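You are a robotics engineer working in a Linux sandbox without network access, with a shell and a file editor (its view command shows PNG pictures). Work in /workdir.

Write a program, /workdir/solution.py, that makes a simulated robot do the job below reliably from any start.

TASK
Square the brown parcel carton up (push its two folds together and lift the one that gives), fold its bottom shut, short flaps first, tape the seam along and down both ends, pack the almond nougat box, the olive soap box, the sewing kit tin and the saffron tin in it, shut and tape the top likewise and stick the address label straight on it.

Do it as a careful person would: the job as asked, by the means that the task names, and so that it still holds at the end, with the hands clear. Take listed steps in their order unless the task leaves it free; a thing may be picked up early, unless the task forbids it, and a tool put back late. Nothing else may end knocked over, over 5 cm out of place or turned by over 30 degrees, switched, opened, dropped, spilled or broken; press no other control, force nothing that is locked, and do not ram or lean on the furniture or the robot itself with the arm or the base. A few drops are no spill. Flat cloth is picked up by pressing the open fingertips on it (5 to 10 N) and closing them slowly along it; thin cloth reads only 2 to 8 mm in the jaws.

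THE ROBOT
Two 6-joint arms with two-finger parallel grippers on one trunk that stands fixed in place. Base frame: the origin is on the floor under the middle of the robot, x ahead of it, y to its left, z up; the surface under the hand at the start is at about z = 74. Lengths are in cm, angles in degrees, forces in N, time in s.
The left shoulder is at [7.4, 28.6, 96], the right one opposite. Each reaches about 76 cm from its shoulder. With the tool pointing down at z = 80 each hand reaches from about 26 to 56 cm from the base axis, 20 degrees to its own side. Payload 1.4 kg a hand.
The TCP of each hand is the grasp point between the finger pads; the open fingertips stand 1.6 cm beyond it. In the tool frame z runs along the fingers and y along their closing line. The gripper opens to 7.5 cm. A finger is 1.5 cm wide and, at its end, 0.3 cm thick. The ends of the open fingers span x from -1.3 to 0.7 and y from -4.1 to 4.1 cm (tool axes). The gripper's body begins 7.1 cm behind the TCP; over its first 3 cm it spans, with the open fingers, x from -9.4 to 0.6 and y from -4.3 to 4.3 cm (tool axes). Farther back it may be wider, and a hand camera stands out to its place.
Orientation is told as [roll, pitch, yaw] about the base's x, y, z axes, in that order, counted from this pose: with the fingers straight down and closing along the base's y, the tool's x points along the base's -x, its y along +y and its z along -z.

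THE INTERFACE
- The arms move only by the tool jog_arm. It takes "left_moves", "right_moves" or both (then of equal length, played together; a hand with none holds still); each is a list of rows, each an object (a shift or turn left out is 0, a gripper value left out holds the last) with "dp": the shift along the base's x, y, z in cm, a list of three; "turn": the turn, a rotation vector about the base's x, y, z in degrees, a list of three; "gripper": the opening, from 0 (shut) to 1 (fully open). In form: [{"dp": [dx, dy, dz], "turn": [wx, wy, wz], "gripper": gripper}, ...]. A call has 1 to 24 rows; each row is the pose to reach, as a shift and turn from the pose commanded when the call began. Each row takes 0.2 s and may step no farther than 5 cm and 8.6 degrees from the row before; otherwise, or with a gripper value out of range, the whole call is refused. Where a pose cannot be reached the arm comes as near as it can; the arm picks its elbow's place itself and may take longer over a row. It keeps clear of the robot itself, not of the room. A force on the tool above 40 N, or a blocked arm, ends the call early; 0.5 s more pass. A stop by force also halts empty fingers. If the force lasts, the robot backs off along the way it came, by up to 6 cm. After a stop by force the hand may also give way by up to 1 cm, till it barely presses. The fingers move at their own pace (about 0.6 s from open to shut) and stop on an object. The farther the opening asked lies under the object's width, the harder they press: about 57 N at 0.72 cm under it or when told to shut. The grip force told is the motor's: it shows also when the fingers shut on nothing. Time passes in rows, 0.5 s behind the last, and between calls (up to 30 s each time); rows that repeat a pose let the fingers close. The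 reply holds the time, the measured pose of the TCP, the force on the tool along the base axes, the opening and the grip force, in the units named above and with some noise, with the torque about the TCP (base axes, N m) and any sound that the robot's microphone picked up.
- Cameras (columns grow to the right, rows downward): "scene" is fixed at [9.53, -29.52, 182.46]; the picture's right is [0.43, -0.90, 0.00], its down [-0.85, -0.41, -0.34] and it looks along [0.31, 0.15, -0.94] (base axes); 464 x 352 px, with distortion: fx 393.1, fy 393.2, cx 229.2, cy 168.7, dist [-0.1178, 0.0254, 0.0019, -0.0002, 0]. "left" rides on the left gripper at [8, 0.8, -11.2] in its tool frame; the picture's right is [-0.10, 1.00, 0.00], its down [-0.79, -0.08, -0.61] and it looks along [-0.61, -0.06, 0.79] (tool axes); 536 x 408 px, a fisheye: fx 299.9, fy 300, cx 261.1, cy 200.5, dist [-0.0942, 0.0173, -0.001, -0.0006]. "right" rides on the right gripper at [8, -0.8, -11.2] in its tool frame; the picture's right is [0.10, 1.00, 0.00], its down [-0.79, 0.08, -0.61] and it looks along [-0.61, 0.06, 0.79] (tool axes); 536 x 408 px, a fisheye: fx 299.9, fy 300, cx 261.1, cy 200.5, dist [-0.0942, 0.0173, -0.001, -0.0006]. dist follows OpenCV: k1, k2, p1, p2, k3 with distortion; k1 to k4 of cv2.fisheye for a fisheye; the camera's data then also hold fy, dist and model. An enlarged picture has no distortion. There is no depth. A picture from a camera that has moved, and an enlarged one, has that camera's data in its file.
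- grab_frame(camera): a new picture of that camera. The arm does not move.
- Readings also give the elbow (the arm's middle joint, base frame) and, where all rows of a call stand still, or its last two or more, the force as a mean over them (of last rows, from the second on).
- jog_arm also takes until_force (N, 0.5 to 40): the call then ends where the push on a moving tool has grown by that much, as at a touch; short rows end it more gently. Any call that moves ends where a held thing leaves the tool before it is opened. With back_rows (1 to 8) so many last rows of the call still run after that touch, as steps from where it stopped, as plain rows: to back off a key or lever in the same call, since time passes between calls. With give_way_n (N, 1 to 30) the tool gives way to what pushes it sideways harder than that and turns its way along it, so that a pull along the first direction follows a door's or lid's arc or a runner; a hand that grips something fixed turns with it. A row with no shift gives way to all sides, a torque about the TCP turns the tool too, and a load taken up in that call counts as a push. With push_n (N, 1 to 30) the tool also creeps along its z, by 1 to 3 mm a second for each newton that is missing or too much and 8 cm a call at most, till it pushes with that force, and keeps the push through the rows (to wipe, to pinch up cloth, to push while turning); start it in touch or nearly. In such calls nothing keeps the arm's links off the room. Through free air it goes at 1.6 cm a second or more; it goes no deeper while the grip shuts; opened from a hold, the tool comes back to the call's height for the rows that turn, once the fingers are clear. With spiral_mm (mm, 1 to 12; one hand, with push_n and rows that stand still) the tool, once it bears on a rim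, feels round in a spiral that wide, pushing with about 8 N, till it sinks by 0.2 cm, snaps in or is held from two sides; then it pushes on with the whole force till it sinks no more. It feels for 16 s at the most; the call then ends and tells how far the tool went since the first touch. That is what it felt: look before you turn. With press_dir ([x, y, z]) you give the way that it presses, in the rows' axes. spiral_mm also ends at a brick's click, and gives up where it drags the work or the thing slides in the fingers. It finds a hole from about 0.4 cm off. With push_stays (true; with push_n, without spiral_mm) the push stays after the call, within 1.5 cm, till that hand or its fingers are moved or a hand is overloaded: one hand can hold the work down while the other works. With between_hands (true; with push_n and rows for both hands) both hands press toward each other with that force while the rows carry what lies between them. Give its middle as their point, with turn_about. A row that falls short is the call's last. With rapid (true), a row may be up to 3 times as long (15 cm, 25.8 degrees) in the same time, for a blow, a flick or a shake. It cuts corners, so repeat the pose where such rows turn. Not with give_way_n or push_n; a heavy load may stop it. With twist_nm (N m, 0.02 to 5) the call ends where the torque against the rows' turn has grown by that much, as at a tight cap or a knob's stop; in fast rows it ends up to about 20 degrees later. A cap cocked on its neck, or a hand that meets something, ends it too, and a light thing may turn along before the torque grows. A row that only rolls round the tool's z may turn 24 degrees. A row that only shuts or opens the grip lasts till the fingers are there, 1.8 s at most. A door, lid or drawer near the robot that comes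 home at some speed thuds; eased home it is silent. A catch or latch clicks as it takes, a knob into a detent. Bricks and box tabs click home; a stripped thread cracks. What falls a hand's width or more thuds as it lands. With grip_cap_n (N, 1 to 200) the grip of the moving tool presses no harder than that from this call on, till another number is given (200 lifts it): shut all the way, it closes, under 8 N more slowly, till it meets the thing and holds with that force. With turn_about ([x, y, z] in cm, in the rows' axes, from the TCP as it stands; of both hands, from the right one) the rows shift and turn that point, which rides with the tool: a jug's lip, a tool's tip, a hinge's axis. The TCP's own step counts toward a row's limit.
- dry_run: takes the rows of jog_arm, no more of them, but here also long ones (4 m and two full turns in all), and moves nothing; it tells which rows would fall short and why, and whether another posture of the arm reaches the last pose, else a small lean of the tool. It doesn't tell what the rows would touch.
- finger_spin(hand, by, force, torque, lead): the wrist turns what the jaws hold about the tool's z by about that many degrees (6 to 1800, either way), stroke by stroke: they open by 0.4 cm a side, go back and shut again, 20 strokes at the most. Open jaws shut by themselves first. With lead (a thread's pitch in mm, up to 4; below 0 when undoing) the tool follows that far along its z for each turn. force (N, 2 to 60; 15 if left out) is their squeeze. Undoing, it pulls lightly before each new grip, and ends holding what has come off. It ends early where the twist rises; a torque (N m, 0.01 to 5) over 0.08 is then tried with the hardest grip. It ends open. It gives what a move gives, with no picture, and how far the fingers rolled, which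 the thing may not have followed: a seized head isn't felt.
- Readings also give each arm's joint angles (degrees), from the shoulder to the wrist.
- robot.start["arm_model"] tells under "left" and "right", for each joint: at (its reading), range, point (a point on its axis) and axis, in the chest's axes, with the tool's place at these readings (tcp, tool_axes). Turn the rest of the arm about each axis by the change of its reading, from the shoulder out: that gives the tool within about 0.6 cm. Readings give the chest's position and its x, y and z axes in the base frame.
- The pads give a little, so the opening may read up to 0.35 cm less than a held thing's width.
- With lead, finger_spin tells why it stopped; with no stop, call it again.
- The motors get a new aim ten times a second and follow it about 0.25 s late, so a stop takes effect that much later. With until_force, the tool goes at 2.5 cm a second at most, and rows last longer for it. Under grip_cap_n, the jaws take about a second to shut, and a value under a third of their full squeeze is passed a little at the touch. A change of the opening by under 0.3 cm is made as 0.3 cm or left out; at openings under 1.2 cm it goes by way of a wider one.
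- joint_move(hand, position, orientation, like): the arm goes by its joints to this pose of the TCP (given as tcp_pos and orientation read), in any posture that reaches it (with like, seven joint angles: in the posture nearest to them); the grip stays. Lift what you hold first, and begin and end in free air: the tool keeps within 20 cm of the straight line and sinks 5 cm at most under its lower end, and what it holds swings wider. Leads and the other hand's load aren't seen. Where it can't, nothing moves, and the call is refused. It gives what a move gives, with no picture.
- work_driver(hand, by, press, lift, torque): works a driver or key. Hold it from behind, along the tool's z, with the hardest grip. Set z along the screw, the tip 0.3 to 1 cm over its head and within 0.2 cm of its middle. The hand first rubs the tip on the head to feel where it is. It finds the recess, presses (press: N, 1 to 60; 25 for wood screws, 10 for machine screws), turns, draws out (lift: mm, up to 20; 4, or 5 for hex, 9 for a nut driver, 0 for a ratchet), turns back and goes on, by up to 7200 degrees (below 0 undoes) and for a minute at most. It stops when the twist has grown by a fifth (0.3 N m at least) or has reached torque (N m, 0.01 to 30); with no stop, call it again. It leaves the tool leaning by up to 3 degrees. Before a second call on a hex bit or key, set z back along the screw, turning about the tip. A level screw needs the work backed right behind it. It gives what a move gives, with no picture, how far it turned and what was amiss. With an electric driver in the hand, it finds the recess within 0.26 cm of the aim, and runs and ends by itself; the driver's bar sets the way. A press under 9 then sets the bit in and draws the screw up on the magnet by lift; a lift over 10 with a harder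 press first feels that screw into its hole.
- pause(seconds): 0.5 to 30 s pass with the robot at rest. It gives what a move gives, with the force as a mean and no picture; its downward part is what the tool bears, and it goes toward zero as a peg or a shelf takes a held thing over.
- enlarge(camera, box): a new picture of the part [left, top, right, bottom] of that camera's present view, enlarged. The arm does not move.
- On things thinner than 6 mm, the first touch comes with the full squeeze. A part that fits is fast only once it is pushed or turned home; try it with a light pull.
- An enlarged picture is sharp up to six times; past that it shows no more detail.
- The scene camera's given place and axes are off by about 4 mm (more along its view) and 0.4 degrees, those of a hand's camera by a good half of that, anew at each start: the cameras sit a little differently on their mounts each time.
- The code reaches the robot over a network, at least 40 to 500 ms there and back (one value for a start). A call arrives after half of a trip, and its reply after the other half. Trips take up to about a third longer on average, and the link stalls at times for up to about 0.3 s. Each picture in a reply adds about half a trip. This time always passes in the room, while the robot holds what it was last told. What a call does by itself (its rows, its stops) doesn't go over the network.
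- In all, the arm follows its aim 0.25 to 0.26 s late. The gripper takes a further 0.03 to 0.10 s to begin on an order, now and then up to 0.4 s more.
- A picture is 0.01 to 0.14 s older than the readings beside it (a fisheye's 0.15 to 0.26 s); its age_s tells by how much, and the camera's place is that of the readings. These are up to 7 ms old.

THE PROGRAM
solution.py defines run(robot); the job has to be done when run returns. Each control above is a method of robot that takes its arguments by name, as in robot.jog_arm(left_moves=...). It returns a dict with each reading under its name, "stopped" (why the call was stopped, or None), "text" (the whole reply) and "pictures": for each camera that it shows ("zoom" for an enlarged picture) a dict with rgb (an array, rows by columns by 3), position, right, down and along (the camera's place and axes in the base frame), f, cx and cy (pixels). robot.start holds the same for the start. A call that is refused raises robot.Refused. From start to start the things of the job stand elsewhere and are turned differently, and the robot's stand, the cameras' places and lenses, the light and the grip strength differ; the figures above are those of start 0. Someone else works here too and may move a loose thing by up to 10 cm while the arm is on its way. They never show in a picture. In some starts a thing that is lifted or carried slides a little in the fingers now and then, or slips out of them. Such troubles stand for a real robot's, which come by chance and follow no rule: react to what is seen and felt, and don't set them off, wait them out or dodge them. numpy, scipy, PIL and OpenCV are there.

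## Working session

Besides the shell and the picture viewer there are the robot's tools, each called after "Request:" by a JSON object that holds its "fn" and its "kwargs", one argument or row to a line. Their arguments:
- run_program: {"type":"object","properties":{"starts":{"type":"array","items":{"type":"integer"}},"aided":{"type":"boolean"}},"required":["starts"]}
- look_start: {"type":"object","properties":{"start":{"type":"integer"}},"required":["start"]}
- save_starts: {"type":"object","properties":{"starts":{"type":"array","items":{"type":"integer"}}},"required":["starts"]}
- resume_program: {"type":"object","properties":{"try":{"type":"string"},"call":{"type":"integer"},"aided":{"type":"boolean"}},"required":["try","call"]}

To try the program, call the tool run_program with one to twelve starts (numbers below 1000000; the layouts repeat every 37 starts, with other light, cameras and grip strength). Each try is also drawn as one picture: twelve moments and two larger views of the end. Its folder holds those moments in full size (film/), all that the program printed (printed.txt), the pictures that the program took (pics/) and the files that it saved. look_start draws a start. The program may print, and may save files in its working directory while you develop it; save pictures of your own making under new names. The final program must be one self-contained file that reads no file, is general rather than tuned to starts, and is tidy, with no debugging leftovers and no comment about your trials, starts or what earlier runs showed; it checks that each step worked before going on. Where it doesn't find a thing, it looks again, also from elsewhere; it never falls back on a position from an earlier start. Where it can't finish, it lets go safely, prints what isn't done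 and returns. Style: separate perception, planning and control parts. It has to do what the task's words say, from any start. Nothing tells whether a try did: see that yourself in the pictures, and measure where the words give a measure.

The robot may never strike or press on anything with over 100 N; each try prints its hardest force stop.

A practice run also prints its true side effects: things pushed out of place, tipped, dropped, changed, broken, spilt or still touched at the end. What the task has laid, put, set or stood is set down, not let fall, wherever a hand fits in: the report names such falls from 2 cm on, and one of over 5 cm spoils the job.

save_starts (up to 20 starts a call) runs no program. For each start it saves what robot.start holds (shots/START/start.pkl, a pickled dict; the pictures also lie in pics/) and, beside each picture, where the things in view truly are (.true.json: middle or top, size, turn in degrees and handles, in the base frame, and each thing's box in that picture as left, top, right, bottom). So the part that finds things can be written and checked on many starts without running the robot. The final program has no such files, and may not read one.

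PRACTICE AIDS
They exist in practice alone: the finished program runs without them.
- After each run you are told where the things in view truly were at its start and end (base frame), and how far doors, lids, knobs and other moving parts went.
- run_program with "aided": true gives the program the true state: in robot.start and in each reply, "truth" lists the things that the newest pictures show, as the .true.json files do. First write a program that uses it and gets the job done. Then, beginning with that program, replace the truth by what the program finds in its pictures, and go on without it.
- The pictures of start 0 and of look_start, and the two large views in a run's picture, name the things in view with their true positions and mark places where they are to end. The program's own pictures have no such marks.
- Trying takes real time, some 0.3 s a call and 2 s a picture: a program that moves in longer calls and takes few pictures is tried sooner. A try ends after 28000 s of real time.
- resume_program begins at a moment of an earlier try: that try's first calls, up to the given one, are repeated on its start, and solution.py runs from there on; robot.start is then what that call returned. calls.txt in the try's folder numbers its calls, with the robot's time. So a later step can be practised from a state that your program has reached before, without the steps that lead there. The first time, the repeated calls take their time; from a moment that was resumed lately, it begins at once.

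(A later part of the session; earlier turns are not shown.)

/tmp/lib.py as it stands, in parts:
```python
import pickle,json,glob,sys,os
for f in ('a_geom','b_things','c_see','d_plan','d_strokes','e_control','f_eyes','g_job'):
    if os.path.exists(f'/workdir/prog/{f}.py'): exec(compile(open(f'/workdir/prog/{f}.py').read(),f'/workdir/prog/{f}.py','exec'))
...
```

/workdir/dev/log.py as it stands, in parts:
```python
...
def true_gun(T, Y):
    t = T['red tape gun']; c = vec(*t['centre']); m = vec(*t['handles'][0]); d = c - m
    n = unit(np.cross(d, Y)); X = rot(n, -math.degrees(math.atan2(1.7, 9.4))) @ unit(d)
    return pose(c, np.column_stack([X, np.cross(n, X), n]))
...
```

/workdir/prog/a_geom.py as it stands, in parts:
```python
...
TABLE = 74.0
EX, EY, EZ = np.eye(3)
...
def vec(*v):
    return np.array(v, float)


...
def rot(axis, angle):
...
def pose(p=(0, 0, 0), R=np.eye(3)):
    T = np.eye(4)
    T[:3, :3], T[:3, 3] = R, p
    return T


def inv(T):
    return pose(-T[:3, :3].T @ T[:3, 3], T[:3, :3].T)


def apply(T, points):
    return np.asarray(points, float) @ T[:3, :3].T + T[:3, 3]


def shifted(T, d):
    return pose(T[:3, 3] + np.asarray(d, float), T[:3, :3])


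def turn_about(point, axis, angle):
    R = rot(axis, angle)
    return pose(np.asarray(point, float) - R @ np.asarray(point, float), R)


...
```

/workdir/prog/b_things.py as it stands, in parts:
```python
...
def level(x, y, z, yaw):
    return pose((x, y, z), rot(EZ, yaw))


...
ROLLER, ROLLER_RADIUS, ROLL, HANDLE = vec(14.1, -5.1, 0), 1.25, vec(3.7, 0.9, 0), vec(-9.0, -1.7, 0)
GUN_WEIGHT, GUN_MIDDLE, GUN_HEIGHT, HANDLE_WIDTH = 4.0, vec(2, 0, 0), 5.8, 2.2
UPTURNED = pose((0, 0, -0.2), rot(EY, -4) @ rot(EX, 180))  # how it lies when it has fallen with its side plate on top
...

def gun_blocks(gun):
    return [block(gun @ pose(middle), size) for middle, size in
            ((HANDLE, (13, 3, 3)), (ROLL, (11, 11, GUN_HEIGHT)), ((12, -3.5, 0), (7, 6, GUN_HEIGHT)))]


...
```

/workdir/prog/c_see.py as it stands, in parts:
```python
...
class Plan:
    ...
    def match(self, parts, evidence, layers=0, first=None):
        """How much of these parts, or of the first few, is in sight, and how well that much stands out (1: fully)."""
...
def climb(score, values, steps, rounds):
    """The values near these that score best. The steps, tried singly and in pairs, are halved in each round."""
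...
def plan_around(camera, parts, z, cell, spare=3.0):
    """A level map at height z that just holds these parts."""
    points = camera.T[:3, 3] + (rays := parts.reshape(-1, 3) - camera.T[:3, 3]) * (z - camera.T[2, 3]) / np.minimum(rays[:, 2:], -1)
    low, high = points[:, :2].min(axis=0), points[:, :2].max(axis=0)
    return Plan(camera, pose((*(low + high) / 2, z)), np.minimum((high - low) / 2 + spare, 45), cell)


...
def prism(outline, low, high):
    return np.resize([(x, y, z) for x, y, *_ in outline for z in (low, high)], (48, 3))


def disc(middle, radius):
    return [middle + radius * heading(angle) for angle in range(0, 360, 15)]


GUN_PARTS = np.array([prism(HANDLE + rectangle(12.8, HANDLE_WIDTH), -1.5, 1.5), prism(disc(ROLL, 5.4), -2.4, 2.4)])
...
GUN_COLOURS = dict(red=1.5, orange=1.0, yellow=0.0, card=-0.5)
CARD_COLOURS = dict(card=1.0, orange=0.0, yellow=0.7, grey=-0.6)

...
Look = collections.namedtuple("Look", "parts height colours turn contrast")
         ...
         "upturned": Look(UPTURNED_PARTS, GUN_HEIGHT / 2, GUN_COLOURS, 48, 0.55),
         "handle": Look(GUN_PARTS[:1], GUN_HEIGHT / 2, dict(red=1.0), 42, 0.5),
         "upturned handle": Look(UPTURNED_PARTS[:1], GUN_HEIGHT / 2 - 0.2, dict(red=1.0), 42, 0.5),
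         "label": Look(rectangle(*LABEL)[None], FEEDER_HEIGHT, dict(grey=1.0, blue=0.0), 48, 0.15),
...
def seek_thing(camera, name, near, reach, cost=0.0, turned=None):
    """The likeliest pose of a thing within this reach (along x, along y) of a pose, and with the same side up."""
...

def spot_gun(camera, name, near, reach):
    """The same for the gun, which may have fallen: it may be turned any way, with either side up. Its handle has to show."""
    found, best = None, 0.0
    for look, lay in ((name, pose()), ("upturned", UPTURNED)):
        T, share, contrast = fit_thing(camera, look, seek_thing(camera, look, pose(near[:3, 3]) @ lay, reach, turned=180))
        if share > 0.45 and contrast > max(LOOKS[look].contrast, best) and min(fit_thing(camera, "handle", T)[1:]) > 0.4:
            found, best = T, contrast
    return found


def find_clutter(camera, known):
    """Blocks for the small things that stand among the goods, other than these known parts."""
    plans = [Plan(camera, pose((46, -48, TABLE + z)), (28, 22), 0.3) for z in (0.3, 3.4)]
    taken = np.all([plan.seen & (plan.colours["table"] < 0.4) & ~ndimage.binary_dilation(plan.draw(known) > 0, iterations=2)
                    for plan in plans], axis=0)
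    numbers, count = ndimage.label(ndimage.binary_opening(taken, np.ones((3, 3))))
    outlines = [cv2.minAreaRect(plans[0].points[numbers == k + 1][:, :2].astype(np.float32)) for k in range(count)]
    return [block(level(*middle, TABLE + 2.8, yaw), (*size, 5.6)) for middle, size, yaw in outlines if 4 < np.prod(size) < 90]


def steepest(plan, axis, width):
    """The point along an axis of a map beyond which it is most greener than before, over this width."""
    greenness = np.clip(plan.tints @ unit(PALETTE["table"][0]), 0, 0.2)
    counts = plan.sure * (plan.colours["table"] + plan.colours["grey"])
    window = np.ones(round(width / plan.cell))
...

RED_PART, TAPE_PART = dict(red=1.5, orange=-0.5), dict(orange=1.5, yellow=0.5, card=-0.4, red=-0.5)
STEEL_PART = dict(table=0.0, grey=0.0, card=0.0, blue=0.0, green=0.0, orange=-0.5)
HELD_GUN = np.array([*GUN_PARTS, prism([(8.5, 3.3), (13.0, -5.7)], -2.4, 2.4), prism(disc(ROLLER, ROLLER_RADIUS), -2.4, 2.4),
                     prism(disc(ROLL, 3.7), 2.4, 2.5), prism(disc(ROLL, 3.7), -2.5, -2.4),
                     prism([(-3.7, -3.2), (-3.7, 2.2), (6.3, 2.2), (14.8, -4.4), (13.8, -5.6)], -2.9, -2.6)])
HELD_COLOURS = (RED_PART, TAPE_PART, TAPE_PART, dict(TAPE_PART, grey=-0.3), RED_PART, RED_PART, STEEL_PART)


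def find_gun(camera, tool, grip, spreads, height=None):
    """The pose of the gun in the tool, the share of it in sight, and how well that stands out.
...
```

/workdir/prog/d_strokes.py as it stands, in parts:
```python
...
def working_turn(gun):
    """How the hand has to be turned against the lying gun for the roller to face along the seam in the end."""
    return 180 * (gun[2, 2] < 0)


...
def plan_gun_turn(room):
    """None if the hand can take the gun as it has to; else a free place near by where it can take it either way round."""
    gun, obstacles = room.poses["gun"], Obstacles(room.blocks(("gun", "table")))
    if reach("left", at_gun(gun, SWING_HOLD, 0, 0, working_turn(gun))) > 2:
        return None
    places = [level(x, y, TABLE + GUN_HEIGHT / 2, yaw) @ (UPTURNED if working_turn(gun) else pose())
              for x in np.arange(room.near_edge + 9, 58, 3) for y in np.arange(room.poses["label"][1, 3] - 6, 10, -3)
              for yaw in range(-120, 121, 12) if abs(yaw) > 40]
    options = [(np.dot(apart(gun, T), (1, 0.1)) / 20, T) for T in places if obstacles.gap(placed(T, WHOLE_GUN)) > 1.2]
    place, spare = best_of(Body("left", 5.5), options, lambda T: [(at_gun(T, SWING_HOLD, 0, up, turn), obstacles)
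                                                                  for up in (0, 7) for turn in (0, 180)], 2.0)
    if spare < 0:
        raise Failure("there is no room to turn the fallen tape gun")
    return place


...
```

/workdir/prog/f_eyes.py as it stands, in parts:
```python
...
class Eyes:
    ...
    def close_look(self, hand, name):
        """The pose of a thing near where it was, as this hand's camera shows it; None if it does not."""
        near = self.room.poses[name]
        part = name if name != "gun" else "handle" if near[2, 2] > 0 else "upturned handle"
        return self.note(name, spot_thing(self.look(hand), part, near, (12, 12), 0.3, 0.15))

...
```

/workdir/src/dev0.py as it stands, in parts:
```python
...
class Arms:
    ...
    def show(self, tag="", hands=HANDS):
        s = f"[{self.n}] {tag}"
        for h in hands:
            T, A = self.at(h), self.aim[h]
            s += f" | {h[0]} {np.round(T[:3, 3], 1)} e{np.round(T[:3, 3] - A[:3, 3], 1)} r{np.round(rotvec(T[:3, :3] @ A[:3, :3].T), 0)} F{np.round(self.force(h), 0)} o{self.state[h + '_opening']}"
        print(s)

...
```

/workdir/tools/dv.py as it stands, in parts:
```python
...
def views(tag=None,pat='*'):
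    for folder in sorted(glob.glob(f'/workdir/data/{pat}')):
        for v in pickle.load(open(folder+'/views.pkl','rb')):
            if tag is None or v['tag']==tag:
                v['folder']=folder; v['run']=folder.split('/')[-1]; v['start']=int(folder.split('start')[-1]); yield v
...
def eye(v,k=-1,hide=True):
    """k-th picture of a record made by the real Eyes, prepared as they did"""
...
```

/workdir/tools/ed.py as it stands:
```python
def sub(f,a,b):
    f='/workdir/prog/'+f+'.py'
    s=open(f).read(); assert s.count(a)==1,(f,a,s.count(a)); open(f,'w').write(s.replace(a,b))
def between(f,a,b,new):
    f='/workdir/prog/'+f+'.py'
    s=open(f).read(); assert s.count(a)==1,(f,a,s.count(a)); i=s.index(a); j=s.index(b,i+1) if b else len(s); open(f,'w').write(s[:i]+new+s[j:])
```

```bash
cd /workdir; sed -n '/^class Plan/,/^def home_in/p;/^def locate/,/^def rectangle/p;/^def find_gun/,/^def find_held/p' prog/c_see.py; sed -n '76,84p' prog/b_things.py; cat tools/res2.py; ls data | grep -n "^13[0-9]\|^15" | tr '\n' ' '
```

```text
class Plan:
    """A picture redrawn as a map of a plane, and read as colours and edges. Hidden parts count for nothing.

    The map reaches so far to each side of the frame's origin; its rows run along x, its columns along y."""

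    def __init__(self, camera, frame, half, cell):
        self.into, self.cell, self.low = inv(frame), cell, -np.broadcast_to(half, 2)
        self.eye = camera.T[:3, 3]
        grid = np.meshgrid(*(np.arange(low, -low, cell) for low in self.low), [0], indexing="ij")
        self.points = apply(frame, np.concatenate(grid, -1))
        uv = camera.project(self.points).astype(np.float32)
        pixels = np.linalg.norm(np.diff(camera.project(apply(frame, cell * np.array([EX, 0 * EX, EY]))), axis=0), axis=1).min()
        source = cv2.GaussianBlur(camera.rgb.astype(np.float32), (0, 0), np.clip(0.4 * pixels, 0.6, 3))
        rgb = cv2.remap(source, uv, None, cv2.INTER_LINEAR, borderMode=cv2.BORDER_REPLICATE)
        self.seen = cv2.remap(1 - camera.hidden, uv, None, cv2.INTER_NEAREST) > 0
        self.light = rgb.mean(axis=-1)
        self.tints = tints = tint(rgb) - camera.grey
        self.sure = (self.seen * np.clip((self.light - 8) / 18, 0, 1)).astype(np.float32)
        nearness = np.float32([-40 * np.min([((tints - shade) ** 2).sum(axis=-1) for shade in shades], axis=0)
                               for shades in PALETTE.values()])
        shares = np.exp(nearness - nearness.max(axis=0))
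        self.colours = dict(zip(PALETTE, shares / shares.sum(axis=0)))
        layers = np.dstack([np.log(self.light + 12), tints * self.sure[..., None]])
        self.edges = [((np.tanh(np.linalg.norm(np.diff(layers, axis=axis), axis=-1) / 0.07) - 0.35) * seen).astype(np.float32)
                      for axis, seen in enumerate((self.seen[1:], self.seen[:, 1:]))]

    def evidence(self, **worth):
        """For each cell, how well it suits a thing to which colours are worth so much; others are worth -1."""
        return self.sure * sum(worth.get(name, -1.0) * share for name, share in self.colours.items())

    def cells(self, points):
        eye = apply(self.into, self.eye)
        rays = apply(self.into, points) - eye
        return (eye[:2] + rays[..., :2] / np.maximum(-rays[..., 2:] / eye[2], 0.05) - self.low) / self.cell

    def draw(self, parts, layers=0):
        """A map of the numbers, from 1 on, of these convex parts. Within a layer, nearer and higher ones lie on top."""
        drawn, middles = np.zeros(self.light.shape, np.uint8), parts.mean(axis=1)
        corners = np.round(16 * self.cells(parts)[..., ::-1]).astype(np.int32)
        for k in np.argsort(100 * layers + (self.into[2, 2] > 0.999) * middles[:, 2] - np.linalg.norm(middles - self.eye, axis=1)):
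            cv2.fillConvexPoly(drawn, cv2.convexHull(corners[k]), int(k) + 1, shift=4)
        return drawn

    def score(self, parts, evidence, sharpness, layers=0):
        """The evidence (square cm) that these parts cover, and so much more for each cm of edge that they meet."""
        drawn = self.draw(parts, layers)
        area = sum(cv2.sumElems(cv2.copyTo(each, (drawn == k + 1 if len(evidence) > 1 else drawn > 0).view(np.uint8)))[0]
                   for k, each in enumerate(evidence)) * self.cell ** 2
        borders = (drawn[1:] != drawn[:-1], drawn[:, 1:] != drawn[:, :-1]) if sharpness else ()
        return area + sharpness * self.cell * sum(float(edges[border].sum()) for edges, border in zip(self.edges, borders))

    def best_shift(self, parts, evidence, cost):
        """The shift of these parts that best sets evidence off from its surroundings, at this cost a cm, and its score."""
        inside, rim = (self.draw(parts) > 0).astype(np.uint8), max(2, round(1.2 / self.cell))
        around = cv2.dilate(inside, np.ones((3, 3)), iterations=rim)
        left, top, width, height = cv2.boundingRect(around)
        if not width:
            return np.zeros(2), -np.inf
        stamp = (1.6 * inside - 0.6 * around)[top:top + height, left:left + width] * self.cell ** 2
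        scores = cv2.filter2D(evidence - 0.5 * ~self.seen + 0.5, -1, stamp, anchor=(width // 2, height // 2),
                              borderType=cv2.BORDER_CONSTANT)
        shifts = (self.points - self.points[top + height // 2, left + width // 2])[..., :2]
        scores = scores - cost * np.linalg.norm(shifts, axis=-1)
        best = np.unravel_index(np.argmax(scores), scores.shape)
        return shifts[best], scores[best]

    def match(self, parts, evidence, layers=0, first=None):
        """How much of these parts, or of the first few, is in sight, and how well that much stands out (1: fully)."""
        drawn = self.draw(parts, layers)
        inside = ((drawn > 0) & (drawn <= (first or len(parts)))).astype(np.uint8)
        rim = cv2.dilate(inside, np.ones((3, 3)), iterations=round(1.2 / self.cell)) - inside
        inner, outer = (np.vdot(evidence, mask) / max(np.vdot(self.sure, mask), 1) for mask in (inside, rim))
        return np.vdot(self.sure, inside) / max(inside.sum(), 1), (inner - outer) / 2


def climb(score, values, steps, rounds):
    """The values near these that score best. The steps, tried singly and in pairs, are halved in each round."""
    values, best = vec(*values), score(vec(*values))
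    single = [move for move in np.diag(vec(*steps)) if move.any()]
    pairs = [a + sign * b for a, b in itertools.combinations(single[:4], 2) for sign in (1, -1)]
    for scale in 0.5 ** np.arange(rounds):
        for sweep in range(8):
            before = best
            for move, sign in itertools.product(single + pairs, (scale, -scale)):
                while (trial := score(values + sign * move)) > best:
                    values, best = values + sign * move, trial
            if best == before:
                break
    return values


def home_in(score, spreads, rounds=16, count=90):
def locate(plan, shape, values, turns, evidence, cost):
    """The values (x, y, yaw, ...) anywhere on a level map at which a shape stands out best."""
    found = []
    for turn in turns:
        turned = values + np.eye(len(values))[2] * turn
        shift, score = plan.best_shift(shape(turned), evidence, cost)
        turned[:2] += shift
        found.append((score - cost * abs(turn) / 8, turned))
    return max(found, key=lambda each: each[0])[1]


def plan_around(camera, parts, z, cell, spare=3.0):
    """A level map at height z that just holds these parts."""
    points = camera.T[:3, 3] + (rays := parts.reshape(-1, 3) - camera.T[:3, 3]) * (z - camera.T[2, 3]) / np.minimum(rays[:, 2:], -1)
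    low, high = points[:, :2].min(axis=0), points[:, :2].max(axis=0)
    return Plan(camera, pose((*(low + high) / 2, z)), np.minimum((high - low) / 2 + spare, 45), cell)


# --------------------------------------------------------------------------------------
# Things on the table
# --------------------------------------------------------------------------------------

CORNERS = np.array([(-1.0, -1), (-1, 1), (1, 1), (1, -1)])


def rectangle(width, length, z=0.0):
def find_gun(camera, tool, grip, spreads, height=None):
    """The pose of the gun in the tool, the share of it in sight, and how well that stands out.

    The grip may be off by these spreads (shifts and turns in the tool's axes); the roller's height may be known."""
    gun = tool @ inv(grip)
    middle, half, cell = (apply(gun, HANDLE), (13, 6), 0.09) if camera.fisheye else (gun[:3, 3], (22, 16), 0.18)
    toward = camera.T[:3, 3] - middle
    plan = Plan(camera, pose(middle, tool_axes(toward, np.cross(toward, gun[:3, 0]))), half, cell)
    evidence = [plan.evidence(**colours) for colours in HELD_COLOURS]
    side = apply(inv(gun), camera.T[:3, 3])[2]
    layers = vec(0, 0, 0, 0, *np.where((side > 2.5, side < -2.5, side < -2.9), (1, 1, 2), -1))

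    def moved(values):
        return tool @ nudge(values) @ inv(grip)

    def score(values):
        off = 0.0 if height is None else (apply(moved(values), ROLLER)[2] - height) / 0.3
        return plan.score(apply(moved(values), HELD_GUN), evidence, 0.3, layers) - 2.8 * cell * (np.sum((values / spreads) ** 2) + off ** 2)

    gun = moved(home_in(score, 1.5 * spreads))
    return gun, *plan.match(apply(gun, HELD_GUN), plan.evidence(red=1.0, orange=1.0, card=-0.5), layers, len(GUN_PARTS))


def find_held_label(camera, near):

# The tape gun's frame has x from the handle to the roller and z along the roller.
ROLLER, ROLLER_RADIUS, ROLL, HANDLE = vec(14.1, -5.1, 0), 1.25, vec(3.7, 0.9, 0), vec(-9.0, -1.7, 0)
GUN_WEIGHT, GUN_MIDDLE, GUN_HEIGHT, HANDLE_WIDTH = 4.0, vec(2, 0, 0), 5.8, 2.2
UPTURNED = pose((0, 0, -0.2), rot(EY, -4) @ rot(EX, 180))  # how it lies when it has fallen with its side plate on top
GUN_BODY = np.array([(x, -1.7, 0, 1.6) for x in (-11, -8, -5)] + [(-14.2, -1.7, 0, 2.2), (9.5, -4, 0, 2.9)]
                    + [(3.7 + 3.4 * cosd(a), 0.9 + 3.4 * sind(a), z, 2.0) for a in range(0, 360, 45) for z in (-0.9, 0.9)])
WHOLE_GUN = np.vstack([GUN_BODY, (*ROLLER, 2.6)])

import sys,glob,pickle,zlib,base64
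# res2.py run_start step call 'code' -> resume at any call of a step, running this code in place of the step
run=f'/workdir/runs/{sys.argv[1]}'; S=pickle.load(open(run+'/snaps.pkl','rb'))[int(sys.argv[2])]; n=int(sys.argv[3])
e=[e for e in pickle.load(open(run+'/trace.pkl','rb')) if e['n']<=n][-1]; S.update(n=n,aim=e['aim'],room=e['room'])
print('import pickle,zlib,base64\nRESUME=pickle.loads(zlib.decompress(base64.b64decode(%r)))'%base64.b64encode(zlib.compress(pickle.dumps(S))))
print(f'def _step(arms, eyes): {sys.argv[4]}\nSTEPS[{sys.argv[2]}] = ("test", _step)')
1:133_start2 2:133_start22 3:133_start31 4:133_start33 5:133_start35 6:133_start36 7:133_start41 8:133_start44 9:133_start47 10:133_start53 11:133_start54 12:133_start9 13:134_start35 14:134_start41 15:134_start44 16:134_start54 17:135_start41 18:135_start44 19:135_start54 20:135_start9 21:136_start35 22:136_start39 23:136_start41 24:136_start44 25:136_start47 26:136_start52 27:136_start54 28:136_start59 29:138_start35 30:138_start41 31:138_start47 32:138_start52 33:138_start54 34:138_start59 76:150_start28 77:151_start28 78:152_start28 79:153_start0 80:153_start10 81:153_start13 82:153_start20 83:153_start24 84:153_start25 85:153_start28 86:153_start3 87:153_start30 88:153_start41 89:153_start7 90:153_start71 
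```

```bash
cd /workdir; export OMP_NUM_THREADS=1 OPENBLAS_NUM_THREADS=1; cp -r prog prog_153; cat tools/ed.py; cat > /tmp/e1.py <<'E'
exec(open('/workdir/tools/ed.py').read())
sub('b_things','''UPTURNED = pose((0, 0, -0.2), rot(EY, -4) @ rot(EX, 180))  # how it lies when it has fallen with its side plate on top
''','''# It lies on its side plate; after a fall the plate may be on top, or the gun may stand on its roll and its handle's end.
GUN_LAYS = {"gun": pose((0, 0, GUN_HEIGHT / 2)), "upturned": pose((0, 0, 2.7), rot(EY, -4) @ rot(EX, 180)),
            "on edge": pose((0, 0, 4.95), rot(EY, -20) @ rot(EX, -90))}
''')
sub('b_things','''def gun_blocks(gun):''','''def lay_of(gun):
    return "on edge" if abs(gun[2, 2]) < 0.5 else "gun" if gun[2, 2] > 0 else "upturned"


def gun_blocks(gun):''')
sub('c_see','''         "upturned handle": Look(''','''         "on edge": Look(GUN_PARTS, GUN_LAYS["on edge"][2, 3], dict(GUN_COLOURS, table=-0.5), 48, 0.4),
         "on edge handle": Look(GUN_PARTS[:1], GUN_LAYS["on edge"][2, 3], dict(red=1.0), 42, 0.5),
         "upturned handle": Look(''')
sub('c_see','''         "handle": Look(''','''         "gun handle": Look(''')
between('c_see','def spot_gun(','def find_clutter','''def spot_gun(camera, name, near, reach):
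    """The same for a gun that may have fallen: it may be turned any way and lie on any side. Handle and roll have to show."""
    found, best = None, 0.0
    for look, lay in GUN_LAYS.items():
        rough = seek_thing(camera, look, pose(near[:3, 3]) @ lay, reach, turned=180)
        plan, layers = plan_around(camera, apply(rough, GUN_SHAPE), TABLE + 4, 0.2), gun_layers(camera, rough)
        evidence = [plan.evidence(**colours) for colours in GUN_SHADES]

        def moved(values):
            return shifted(turn_about(rough[:3, 3], EZ, values[2]), (*values[:2], 0)) @ rough

        def score(values):
            return plan.score(apply(moved(values), GUN_SHAPE), evidence, 0.3, layers)

        values = climb(score, (0, 0, 0), (0.8, 0.8, 4), 3)
        handle, roll = (plan.match(part[None], plan.evidence(**colours))
                        for part, colours in zip(apply(moved(values), GUN_PARTS), (dict(red=1.0), GUN_COLOURS)))
        DBG.append((look, moved(values), score(values), handle, roll))
        if score(values) > best and min(handle) > 0.4 and roll[0] > 0.4 and roll[1] > 0.1:
            found, best = moved(values), score(values)
    return found


''')
sub('c_see','''RED_PART, TAPE_PART = dict(red=1.5, orange=-0.5), dict(orange=1.5, yellow=0.5, card=-0.4, red=-0.5)
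STEEL_PART = dict(table=0.0, grey=0.0, card=0.0, blue=0.0, green=0.0, orange=-0.5)
HELD_GUN = np.array([*GUN_PARTS, prism([(8.5, 3.3), (13.0, -5.7)], -2.4, 2.4), prism(disc(ROLLER, ROLLER_RADIUS), -2.4, 2.4),
                     prism(disc(ROLL, 3.7), 2.4, 2.5), prism(disc(ROLL, 3.7), -2.5, -2.4),
                     prism([(-3.7, -3.2), (-3.7, 2.2), (6.3, 2.2), (14.8, -4.4), (13.8, -5.6)], -2.9, -2.6)])
HELD_COLOURS = (RED_PART, TAPE_PART, TAPE_PART, dict(TAPE_PART, grey=-0.3), RED_PART, RED_PART, STEEL_PART)


def find_gun(''','''def find_gun(''')
sub('c_see','''CARD_COLOURS = dict(card=1.0, orange=0.0''','''# The whole gun, part by part: handle, roll, free tape, roller, both faces of the hub and the side plate
RED_PART, TAPE_PART = dict(red=1.5, orange=-0.5), dict(orange=1.5, yellow=0.5, card=-0.4, red=-0.5)
STEEL_PART = dict(table=0.0, grey=0.0, card=0.0, blue=0.0, green=0.0, orange=-0.5)
GUN_SHAPE = np.array([*GUN_PARTS, prism([(8.5, 3.3), (13.0, -5.7)], -2.4, 2.4), prism(disc(ROLLER, ROLLER_RADIUS), -2.4, 2.4),
                      prism(disc(ROLL, 3.7), 2.4, 2.5), prism(disc(ROLL, 3.7), -2.5, -2.4),
                      prism([(-3.7, -3.2), (-3.7, 2.2), (6.3, 2.2), (14.8, -4.4), (13.8, -5.6)], -2.9, -2.6)])
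GUN_SHADES = (RED_PART, TAPE_PART, TAPE_PART, dict(TAPE_PART, grey=-0.3), RED_PART, RED_PART, STEEL_PART)
CARD_COLOURS = dict(card=1.0, orange=0.0''')
sub('c_see','''    side = apply(inv(gun), camera.T[:3, 3])[2]
    layers = vec(0, 0, 0, 0, *np.where((side > 2.5, side < -2.5, side < -2.9), (1, 1, 2), -1))
''','''    layers = gun_layers(camera, gun)
''')
sub('c_see','''def spot_gun(''','''def gun_layers(camera, gun):
    """Which of the gun's parts lie in front of which, as this camera sees it."""
    side = apply(inv(gun), camera.T[:3, 3])[2]
    return vec(0, 0, 0, 0, *np.where((side > 2.5, side < -2.5, side < -2.9), (1, 1, 2), -1))


def spot_gun(''')
s=open('/workdir/prog/c_see.py').read().replace('HELD_GUN','GUN_SHAPE').replace('HELD_COLOURS','GUN_SHADES'); open('/workdir/prog/c_see.py','w').write(s)
sub('f_eyes','''        part = name if name != "gun" else "handle" if near[2, 2] > 0 else "upturned handle"
''','''        part = f"{lay_of(near)} handle" if name == "gun" else name
''')
sub('d_strokes','''level(x, y, TABLE + GUN_HEIGHT / 2, yaw) @ (UPTURNED if working_turn(gun) else pose())''','''level(x, y, TABLE, yaw) @ GUN_LAYS[lay_of(gun)]''')
E
python3 /tmp/e1.py; grep -n '"handle"\|UPTURNED\b\|HELD_' prog/*.py dev/log.py | cut -c1-160; cat tools/lib.py | head -20
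cat > /tmp/g11.py <<'E'
exec(open('/workdir/tools/dv.py').read())
DBG=[]; rows=[]
k=int(sys.argv[1]); i=0
for pat in ('149_*','15[0-3]_*'):
  for v in views('find',pat):
    if v['args'][0]!='gun' or 'red tape gun' not in v['truth']: continue
    t=v['truth']['red tape gun']; c=vec(*t['centre']); m=vec(*t['handles'][0])
    if v['n']<80 and v['start']%3: continue
    i+=1
    if i%2!=k: continue
    for j,(n,name) in enumerate(v['pics']):
        if name=='scene' and j==0 and len(v['pics'])>1: continue
        cam=eye(v,j); DBG.clear()
        near,reach=(level(50,27,TABLE,0),(18,16)) if name=='zoom' else (level(44,10,TABLE,0),(26,40)) if name=='scene' else (pose((*(c[:2]+(4,-5)),77)),(14,14))
        T=spot_gun(cam,'gun',near,reach)
        e=lambda T:np.linalg.norm((T[:3,3]-c)[:2])+np.linalg.norm((apply(T,(-9.4,-1.7,0))-m)[:2])
        print(f"{v['run'].replace('start',''):7}{n:4} {name:5} z{c[2]:.1f}",'None' if T is None else f'{lay_of(T)} e{e(T):.1f}','|',' '.join(f"{l[:2]} e{e(T):.0f} s{s:.0f} h{h[0]:.1f},{h[1]:.1f} r{r[0]:.1f},{r[1]:.1f}" for l,T,s,h,r in DBG))
E
(python3 /tmp/g11.py 0 > /tmp/o0 2>&1 & python3 /tmp/g11.py 1 > /tmp/o1 2>&1; wait); cat /tmp/o0 /tmp/o1 | sort | grep -v " z76.9 gun e[01]\." ; cat /tmp/o0 /tmp/o1 | grep -c " z76.9 gun e[01]\."
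```

```text
def sub(f,a,b):
    f='/workdir/prog/'+f+'.py'
    s=open(f).read(); assert s.count(a)==1,(f,a,s.count(a)); open(f,'w').write(s.replace(a,b))
def between(f,a,b,new):
    f='/workdir/prog/'+f+'.py'
    s=open(f).read(); assert s.count(a)==1,(f,a,s.count(a)); i=s.index(a); j=s.index(b,i+1) if b else len(s); open(f,'w').write(s[:i]+new+s[j:])
prog/f_eyes.py:251:        camera = self.zoom(apply(tool @ inv(grip), HELD_GUN.reshape(-1, 3)), 22)
import pickle,json,glob,sys,os
for f in ('a_geom','b_things','c_see','d_plan','d_strokes','e_control','f_eyes','g_job'):
    if os.path.exists(f'/workdir/prog/{f}.py'): exec(compile(open(f'/workdir/prog/{f}.py').read(),f'/workdir/prog/{f}.py','exec'))
np.set_printoptions(suppress=True, linewidth=200, precision=2)
def truth1(s,pat='*'):
    T={}
    for f in sorted(glob.glob(f'/workdir/shots/{s}/pics/{pat}.true.json')):
        d=json.load(open(f)); d=d if isinstance(d,list) else d.get('things',d)
        T.update({t['name'].replace('brown parcel carton ',''):t for t in d})
    return T
def truth(s):
    T={}
    if s%37==3: T['red tape gun']=dict(centre=[55.,32.5,76.9],yaw=0.)
    for k in range(s%37,200,37): T.update(truth1(k))
    T.update(truth1(s))
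    return T
def start_of(s): return pickle.load(open(f'/workdir/shots/{s}/start.pkl','rb'))
def scene_of(s): return Camera(start_of(s)['pictures']['scene'])
BOUNDS={22:(17,47,57,14),10:(21,58,64.7,17),15:(19,48,60,14),35:(30,63,75,27)}
def bounds(s): return BOUNDS.get(s%37) or pickle.load(open(f'/workdir/prog/bounds/b{s%37}.pkl','rb'))
149_20  222 zoom  z76.9 None | gu e47 s108 h1.0,0.0 r0.9,0.3 up e38 s111 h0.1,0.0 r0.9,0.2 on e33 s263 h0.0,0.0 r0.7,0.2
149_20  224 left  z76.9 None | gu e0 s155 h0.1,0.8 r1.0,0.9 up e18 s-35 h1.0,0.0 r1.0,0.8 on e11 s-24 h0.8,-0.0 r1.0,0.6
149_20  450 zoom  z76.9 None | gu e21 s50 h0.5,0.6 r0.0,0.0 up e25 s-21 h0.0,0.5 r0.5,0.4 on e17 s20 h0.4,0.1 r0.2,0.2
149_20  452 left  z76.9 None | gu e30 s57 h0.8,0.0 r0.7,1.0 up e17 s21 h0.0,0.5 r0.4,0.4 on e27 s-79 h1.0,0.0 r0.9,0.6
149_28  226 zoom  z76.7 upturned e1.8 | gu e2 s30 h1.0,0.4 r1.0,0.4 up e2 s116 h1.0,0.7 r1.0,0.4 on e2 s-3 h1.0,0.7 r1.0,0.1
149_28  228 left  z76.7 None | gu e1 s-27 h0.4,0.5 r1.0,0.3 up e1 s70 h0.4,0.7 r1.0,0.4 on e3 s-71 h0.4,0.5 r1.0,0.4
149_28  230 left  z76.7 upturned e0.8 | gu e2 s7 h0.9,0.5 r1.0,0.4 up e1 s118 h0.9,0.8 r0.9,0.4 on e15 s-3 h0.5,0.4 r1.0,0.0
149_28  232 left  z76.7 upturned e0.8 | gu e19 s-57 h0.9,0.2 r1.0,0.2 up e1 s95 h1.0,0.8 r0.9,0.3 on e4 s-24 h1.0,0.5 r0.8,0.3
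149_28  234 left  z76.7 None | gu e89 s13 h0.0,0.0 r0.1,-0.0 up e29 s-3 h0.5,0.2 r1.0,0.1 on e33 s17 h0.4,-0.0 r1.0,0.3
149_28  236 left  z76.7 None | gu e48 s1 h0.0,0.0 r0.0,0.0 up e48 s2 h0.0,-0.0 r0.2,0.0 on e23 s3 h0.0,0.5 r0.0,-0.1
149_3   219 zoom  z76.7 upturned e0.8 | gu e1 s-18 h1.0,0.4 r1.0,0.3 up e1 s99 h1.0,0.8 r1.0,0.4 on e4 s-18 h1.0,0.4 r1.0,0.4
149_3   221 left  z76.7 upturned e1.3 | gu e20 s-10 h1.0,0.2 r0.4,0.3 up e1 s106 h0.8,0.8 r0.9,0.4 on e4 s-25 h0.8,0.7 r0.9,-0.1
149_3   223 left  z76.7 upturned e0.7 | gu e1 s56 h1.0,0.5 r1.0,0.4 up e1 s151 h1.0,0.8 r1.0,0.4 on e9 s45 h1.0,0.4 r1.0,0.2
149_3   225 left  z76.7 upturned e1.3 | gu e1 s-21 h1.0,0.5 r1.0,0.2 up e1 s99 h0.9,0.9 r1.0,0.2 on e36 s-88 h1.0,-0.0 r1.0,0.2
149_3   227 left  z76.7 None | gu e21 s10 h0.7,0.4 r0.0,0.0 up e1 s48 h0.2,0.5 r1.0,0.3 on e22 s-4 h1.0,0.3 r0.3,0.1
149_3   229 left  z76.7 None | gu e16 s1 h0.0,0.0 r0.5,0.4 up e37 s-24 h1.0,-0.0 r0.6,0.3 on e25 s8 h0.2,0.6 r0.0,0.0
152_28  177 zoom  z76.7 upturned e1.5 | gu e1 s27 h1.0,0.4 r1.0,0.4 up e2 s98 h1.0,0.7 r1.0,0.3 on e3 s33 h1.0,0.5 r1.0,0.3
152_28  189 zoom  z76.7 upturned e0.9 | gu e1 s7 h1.0,0.5 r1.0,0.4 up e1 s110 h1.0,0.8 r1.0,0.4 on e1 s-8 h1.0,0.7 r1.0,0.2
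152_28  202 zoom  z76.7 upturned e1.1 | gu e1 s25 h1.0,0.4 r1.0,0.4 up e1 s106 h1.0,0.7 r1.0,0.4 on e5 s28 h1.0,0.5 r1.0,0.2
152_28  221 zoom  z76.7 upturned e1.1 | gu e1 s20 h1.0,0.4 r1.0,0.4 up e1 s105 h1.0,0.7 r1.0,0.4 on e4 s29 h1.0,0.5 r1.0,0.3
153_20  166 zoom  z76.9 None | gu e110 s0 h0.0,0.0 r0.0,0.0 up e56 s-4 h0.0,0.0 r0.1,0.6 on e47 s0 h0.0,0.0 r0.0,0.0
153_20  167 scene z76.9 None | gu e147 s-69 h1.0,-0.0 r1.0,0.3 up e187 s0 h0.0,0.0 r0.0,0.0 on e164 s32 h1.0,-0.1 r1.0,0.0
153_20  169 left  z76.9 None | gu e1 s151 h0.1,0.9 r1.0,0.9 up e2 s4 h0.0,0.6 r1.0,0.9 on e26 s0 h0.0,0.0 r0.0,0.0
153_20  190 zoom  z76.9 None | gu e34 s-83 h1.0,-0.0 r0.7,0.0 up e31 s-15 h0.7,-0.0 r0.4,-0.0 on e52 s-278 h1.0,0.0 r0.8,0.0
153_20  191 scene z76.9 None | gu e155 s-70 h1.0,0.0 r1.0,0.3 up e206 s55 h0.0,0.0 r1.0,-0.0 on e53 s-296 h1.0,0.0 r0.8,0.0
153_20  193 left  z76.9 None | gu e1 s164 h0.3,0.9 r1.0,0.8 up e25 s-42 h0.9,-0.0 r1.0,0.8 on e33 s-26 h0.6,-0.0 r1.0,0.7
153_3   168 zoom  z78.9 on edge e0.8 | gu e5 s12 h1.0,0.8 r1.0,0.2 up e19 s27 h1.0,0.8 r1.0,-0.0 on e1 s153 h1.0,0.9 r1.0,0.3
153_3   169 scene z78.9 on edge e0.8 | gu e5 s9 h1.0,0.8 r1.0,0.2 up e21 s-36 h1.0,-0.0 r0.8,0.2 on e1 s129 h1.0,0.9 r1.0,0.3
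153_3   171 left  z78.9 on edge e0.8 | gu e7 s17 h0.8,0.8 r1.0,0.3 up e37 s3 h0.0,-0.0 r0.9,0.3 on e1 s158 h0.8,0.9 r1.0,0.4
153_3   177 zoom  z78.9 on edge e0.8 | gu e4 s12 h1.0,0.9 r1.0,0.2 up e19 s27 h1.0,0.8 r1.0,-0.0 on e1 s153 h1.0,0.9 r1.0,0.3
153_3   178 scene z78.9 on edge e0.8 | gu e5 s8 h1.0,0.8 r1.0,0.2 up e21 s-36 h1.0,-0.0 r0.8,0.2 on e1 s128 h1.0,0.9 r1.0,0.3
153_3   181 left  z78.9 on edge e0.8 | gu e7 s7 h0.8,0.8 r1.0,0.3 up e36 s2 h0.1,-0.0 r1.0,0.3 on e1 s156 h0.8,0.9 r1.0,0.4
153_41  228 zoom  z76.9 None | gu e36 s63 h1.0,0.0 r1.0,0.2 up e5 s111 h1.0,0.6 r1.0,0.1 on e42 s145 h1.0,0.0 r1.0,0.3
153_41  229 scene z76.9 None | gu e35 s52 h1.0,0.0 r1.0,0.2 up e4 s102 h1.0,0.6 r1.0,0.1 on e43 s133 h1.0,0.0 r1.0,0.3
153_41  231 left  z76.9 None | gu e1 s78 h0.2,0.8 r1.0,0.6 up e9 s-13 h0.0,0.4 r0.8,0.0 on e1 s-32 h0.2,0.7 r1.0,0.5
153_71  402 zoom  z78.9 on edge e1.1 | gu e6 s26 h1.0,0.7 r1.0,0.2 up e3 s9 h1.0,0.8 r1.0,0.3 on e1 s178 h0.9,0.9 r1.0,0.4
153_71  403 scene z78.9 on edge e1.1 | gu e19 s67 h0.9,0.9 r0.0,0.0 up e21 s-43 h1.0,0.0 r0.7,-0.0 on e1 s154 h0.8,0.9 r1.0,0.4
153_71  408 zoom  z78.9 on edge e1.1 | gu e6 s26 h1.0,0.7 r1.0,0.2 up e3 s9 h1.0,0.8 r1.0,0.3 on e1 s178 h0.9,0.9 r1.0,0.4
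153_71  409 scene z78.9 on edge e1.1 | gu e19 s67 h0.8,0.9 r0.0,0.0 up e20 s-44 h1.0,0.0 r0.8,0.0 on e1 s152 h0.8,0.9 r1.0,0.4
153_71  418 zoom  z78.9 on edge e0.6 | gu e5 s30 h0.9,0.8 r1.0,0.2 up e22 s-43 h1.0,0.0 r1.0,0.1 on e1 s183 h0.9,0.9 r1.0,0.4
153_71  419 scene z78.9 on edge e1.0 | gu e19 s65 h0.8,0.9 r0.0,0.0 up e36 s-13 h1.0,-0.0 r1.0,0.1 on e1 s159 h0.8,0.9 r1.0,0.4
153_71  431 zoom  z78.9 on edge e0.9 | gu e6 s31 h1.0,0.7 r1.0,0.2 up e3 s9 h1.0,0.8 r1.0,0.3 on e1 s184 h0.9,0.9 r1.0,0.4
153_71  432 scene z78.9 on edge e0.6 | gu e19 s70 h0.9,0.9 r0.0,0.0 up e39 s-15 h1.0,-0.0 r1.0,-0.0 on e1 s163 h0.9,0.9 r1.0,0.4
153_71  434 left  z78.9 None | gu e17 s15 h0.0,0.0 r0.1,0.3 up e9 s12 h0.0,0.0 r0.5,0.2 on e4 s64 h0.0,0.0 r0.1,0.4
153_71  436 left  z78.9 None | gu e37 s5 h0.7,0.0 r0.6,0.5 up e20 s41 h0.2,-0.0 r0.9,-0.0 on e1 s173 h0.0,0.0 r0.7,0.8
153_71  438 left  z78.9 None | gu e19 s-18 h0.6,-0.0 r0.9,0.3 up e38 s10 h1.0,-0.0 r0.6,0.2 on e19 s50 h0.7,0.1 r0.7,0.5
153_71  440 left  z78.9 None | gu e52 s1 h0.0,-0.0 r0.0,0.2 up e68 s-54 h1.0,-0.0 r0.8,-0.1 on e76 s-11 h0.2,0.0 r0.7,0.1
153_71  442 left  z78.9 None | gu e70 s-65 h0.7,-0.0 r0.6,0.0 up e45 s0 h0.0,0.0 r0.0,0.0 on e81 s-1 h0.1,0.2 r0.0,0.0
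32
```

```bash
cd /workdir; wc -l prog/*.py; grep -n "DBG\|HELD_GUN\|HELD_COLOURS\|UPTURNED" prog/*.py dev/log.py | cut -c1-200; cat build.sh
```

```text
   213 prog/a_geom.py
   143 prog/b_things.py
   584 prog/c_see.py
   205 prog/d_plan.py
   563 prog/d_strokes.py
   172 prog/e_control.py
   269 prog/f_eyes.py
   754 prog/g_job.py
    28 prog/h_main.py
  2931 total
prog/c_see.py:241:UPTURNED_PARTS = np.array([prism(HANDLE + rectangle(11.7, HANDLE_WIDTH) - 0.55 * EX, -1.5, 1.5),
prog/c_see.py:257:         "upturned": Look(UPTURNED_PARTS, GUN_HEIGHT / 2, GUN_COLOURS, 48, 0.55),
prog/c_see.py:261:         "upturned handle": Look(UPTURNED_PARTS[:1], GUN_HEIGHT / 2 - 0.2, dict(red=1.0), 42, 0.5),
prog/c_see.py:350:        DBG.append((look, moved(values), score(values), handle, roll))
prog/f_eyes.py:251:        camera = self.zoom(apply(tool @ inv(grip), HELD_GUN.reshape(-1, 3)), 22)
#!/bin/bash
# build.sh [extra dev files...] ; stdin is put before the dev files
cd /workdir; cat prog/[a-h]_*.py - "$@" > solution.py; python3 -m py_compile solution.py
```

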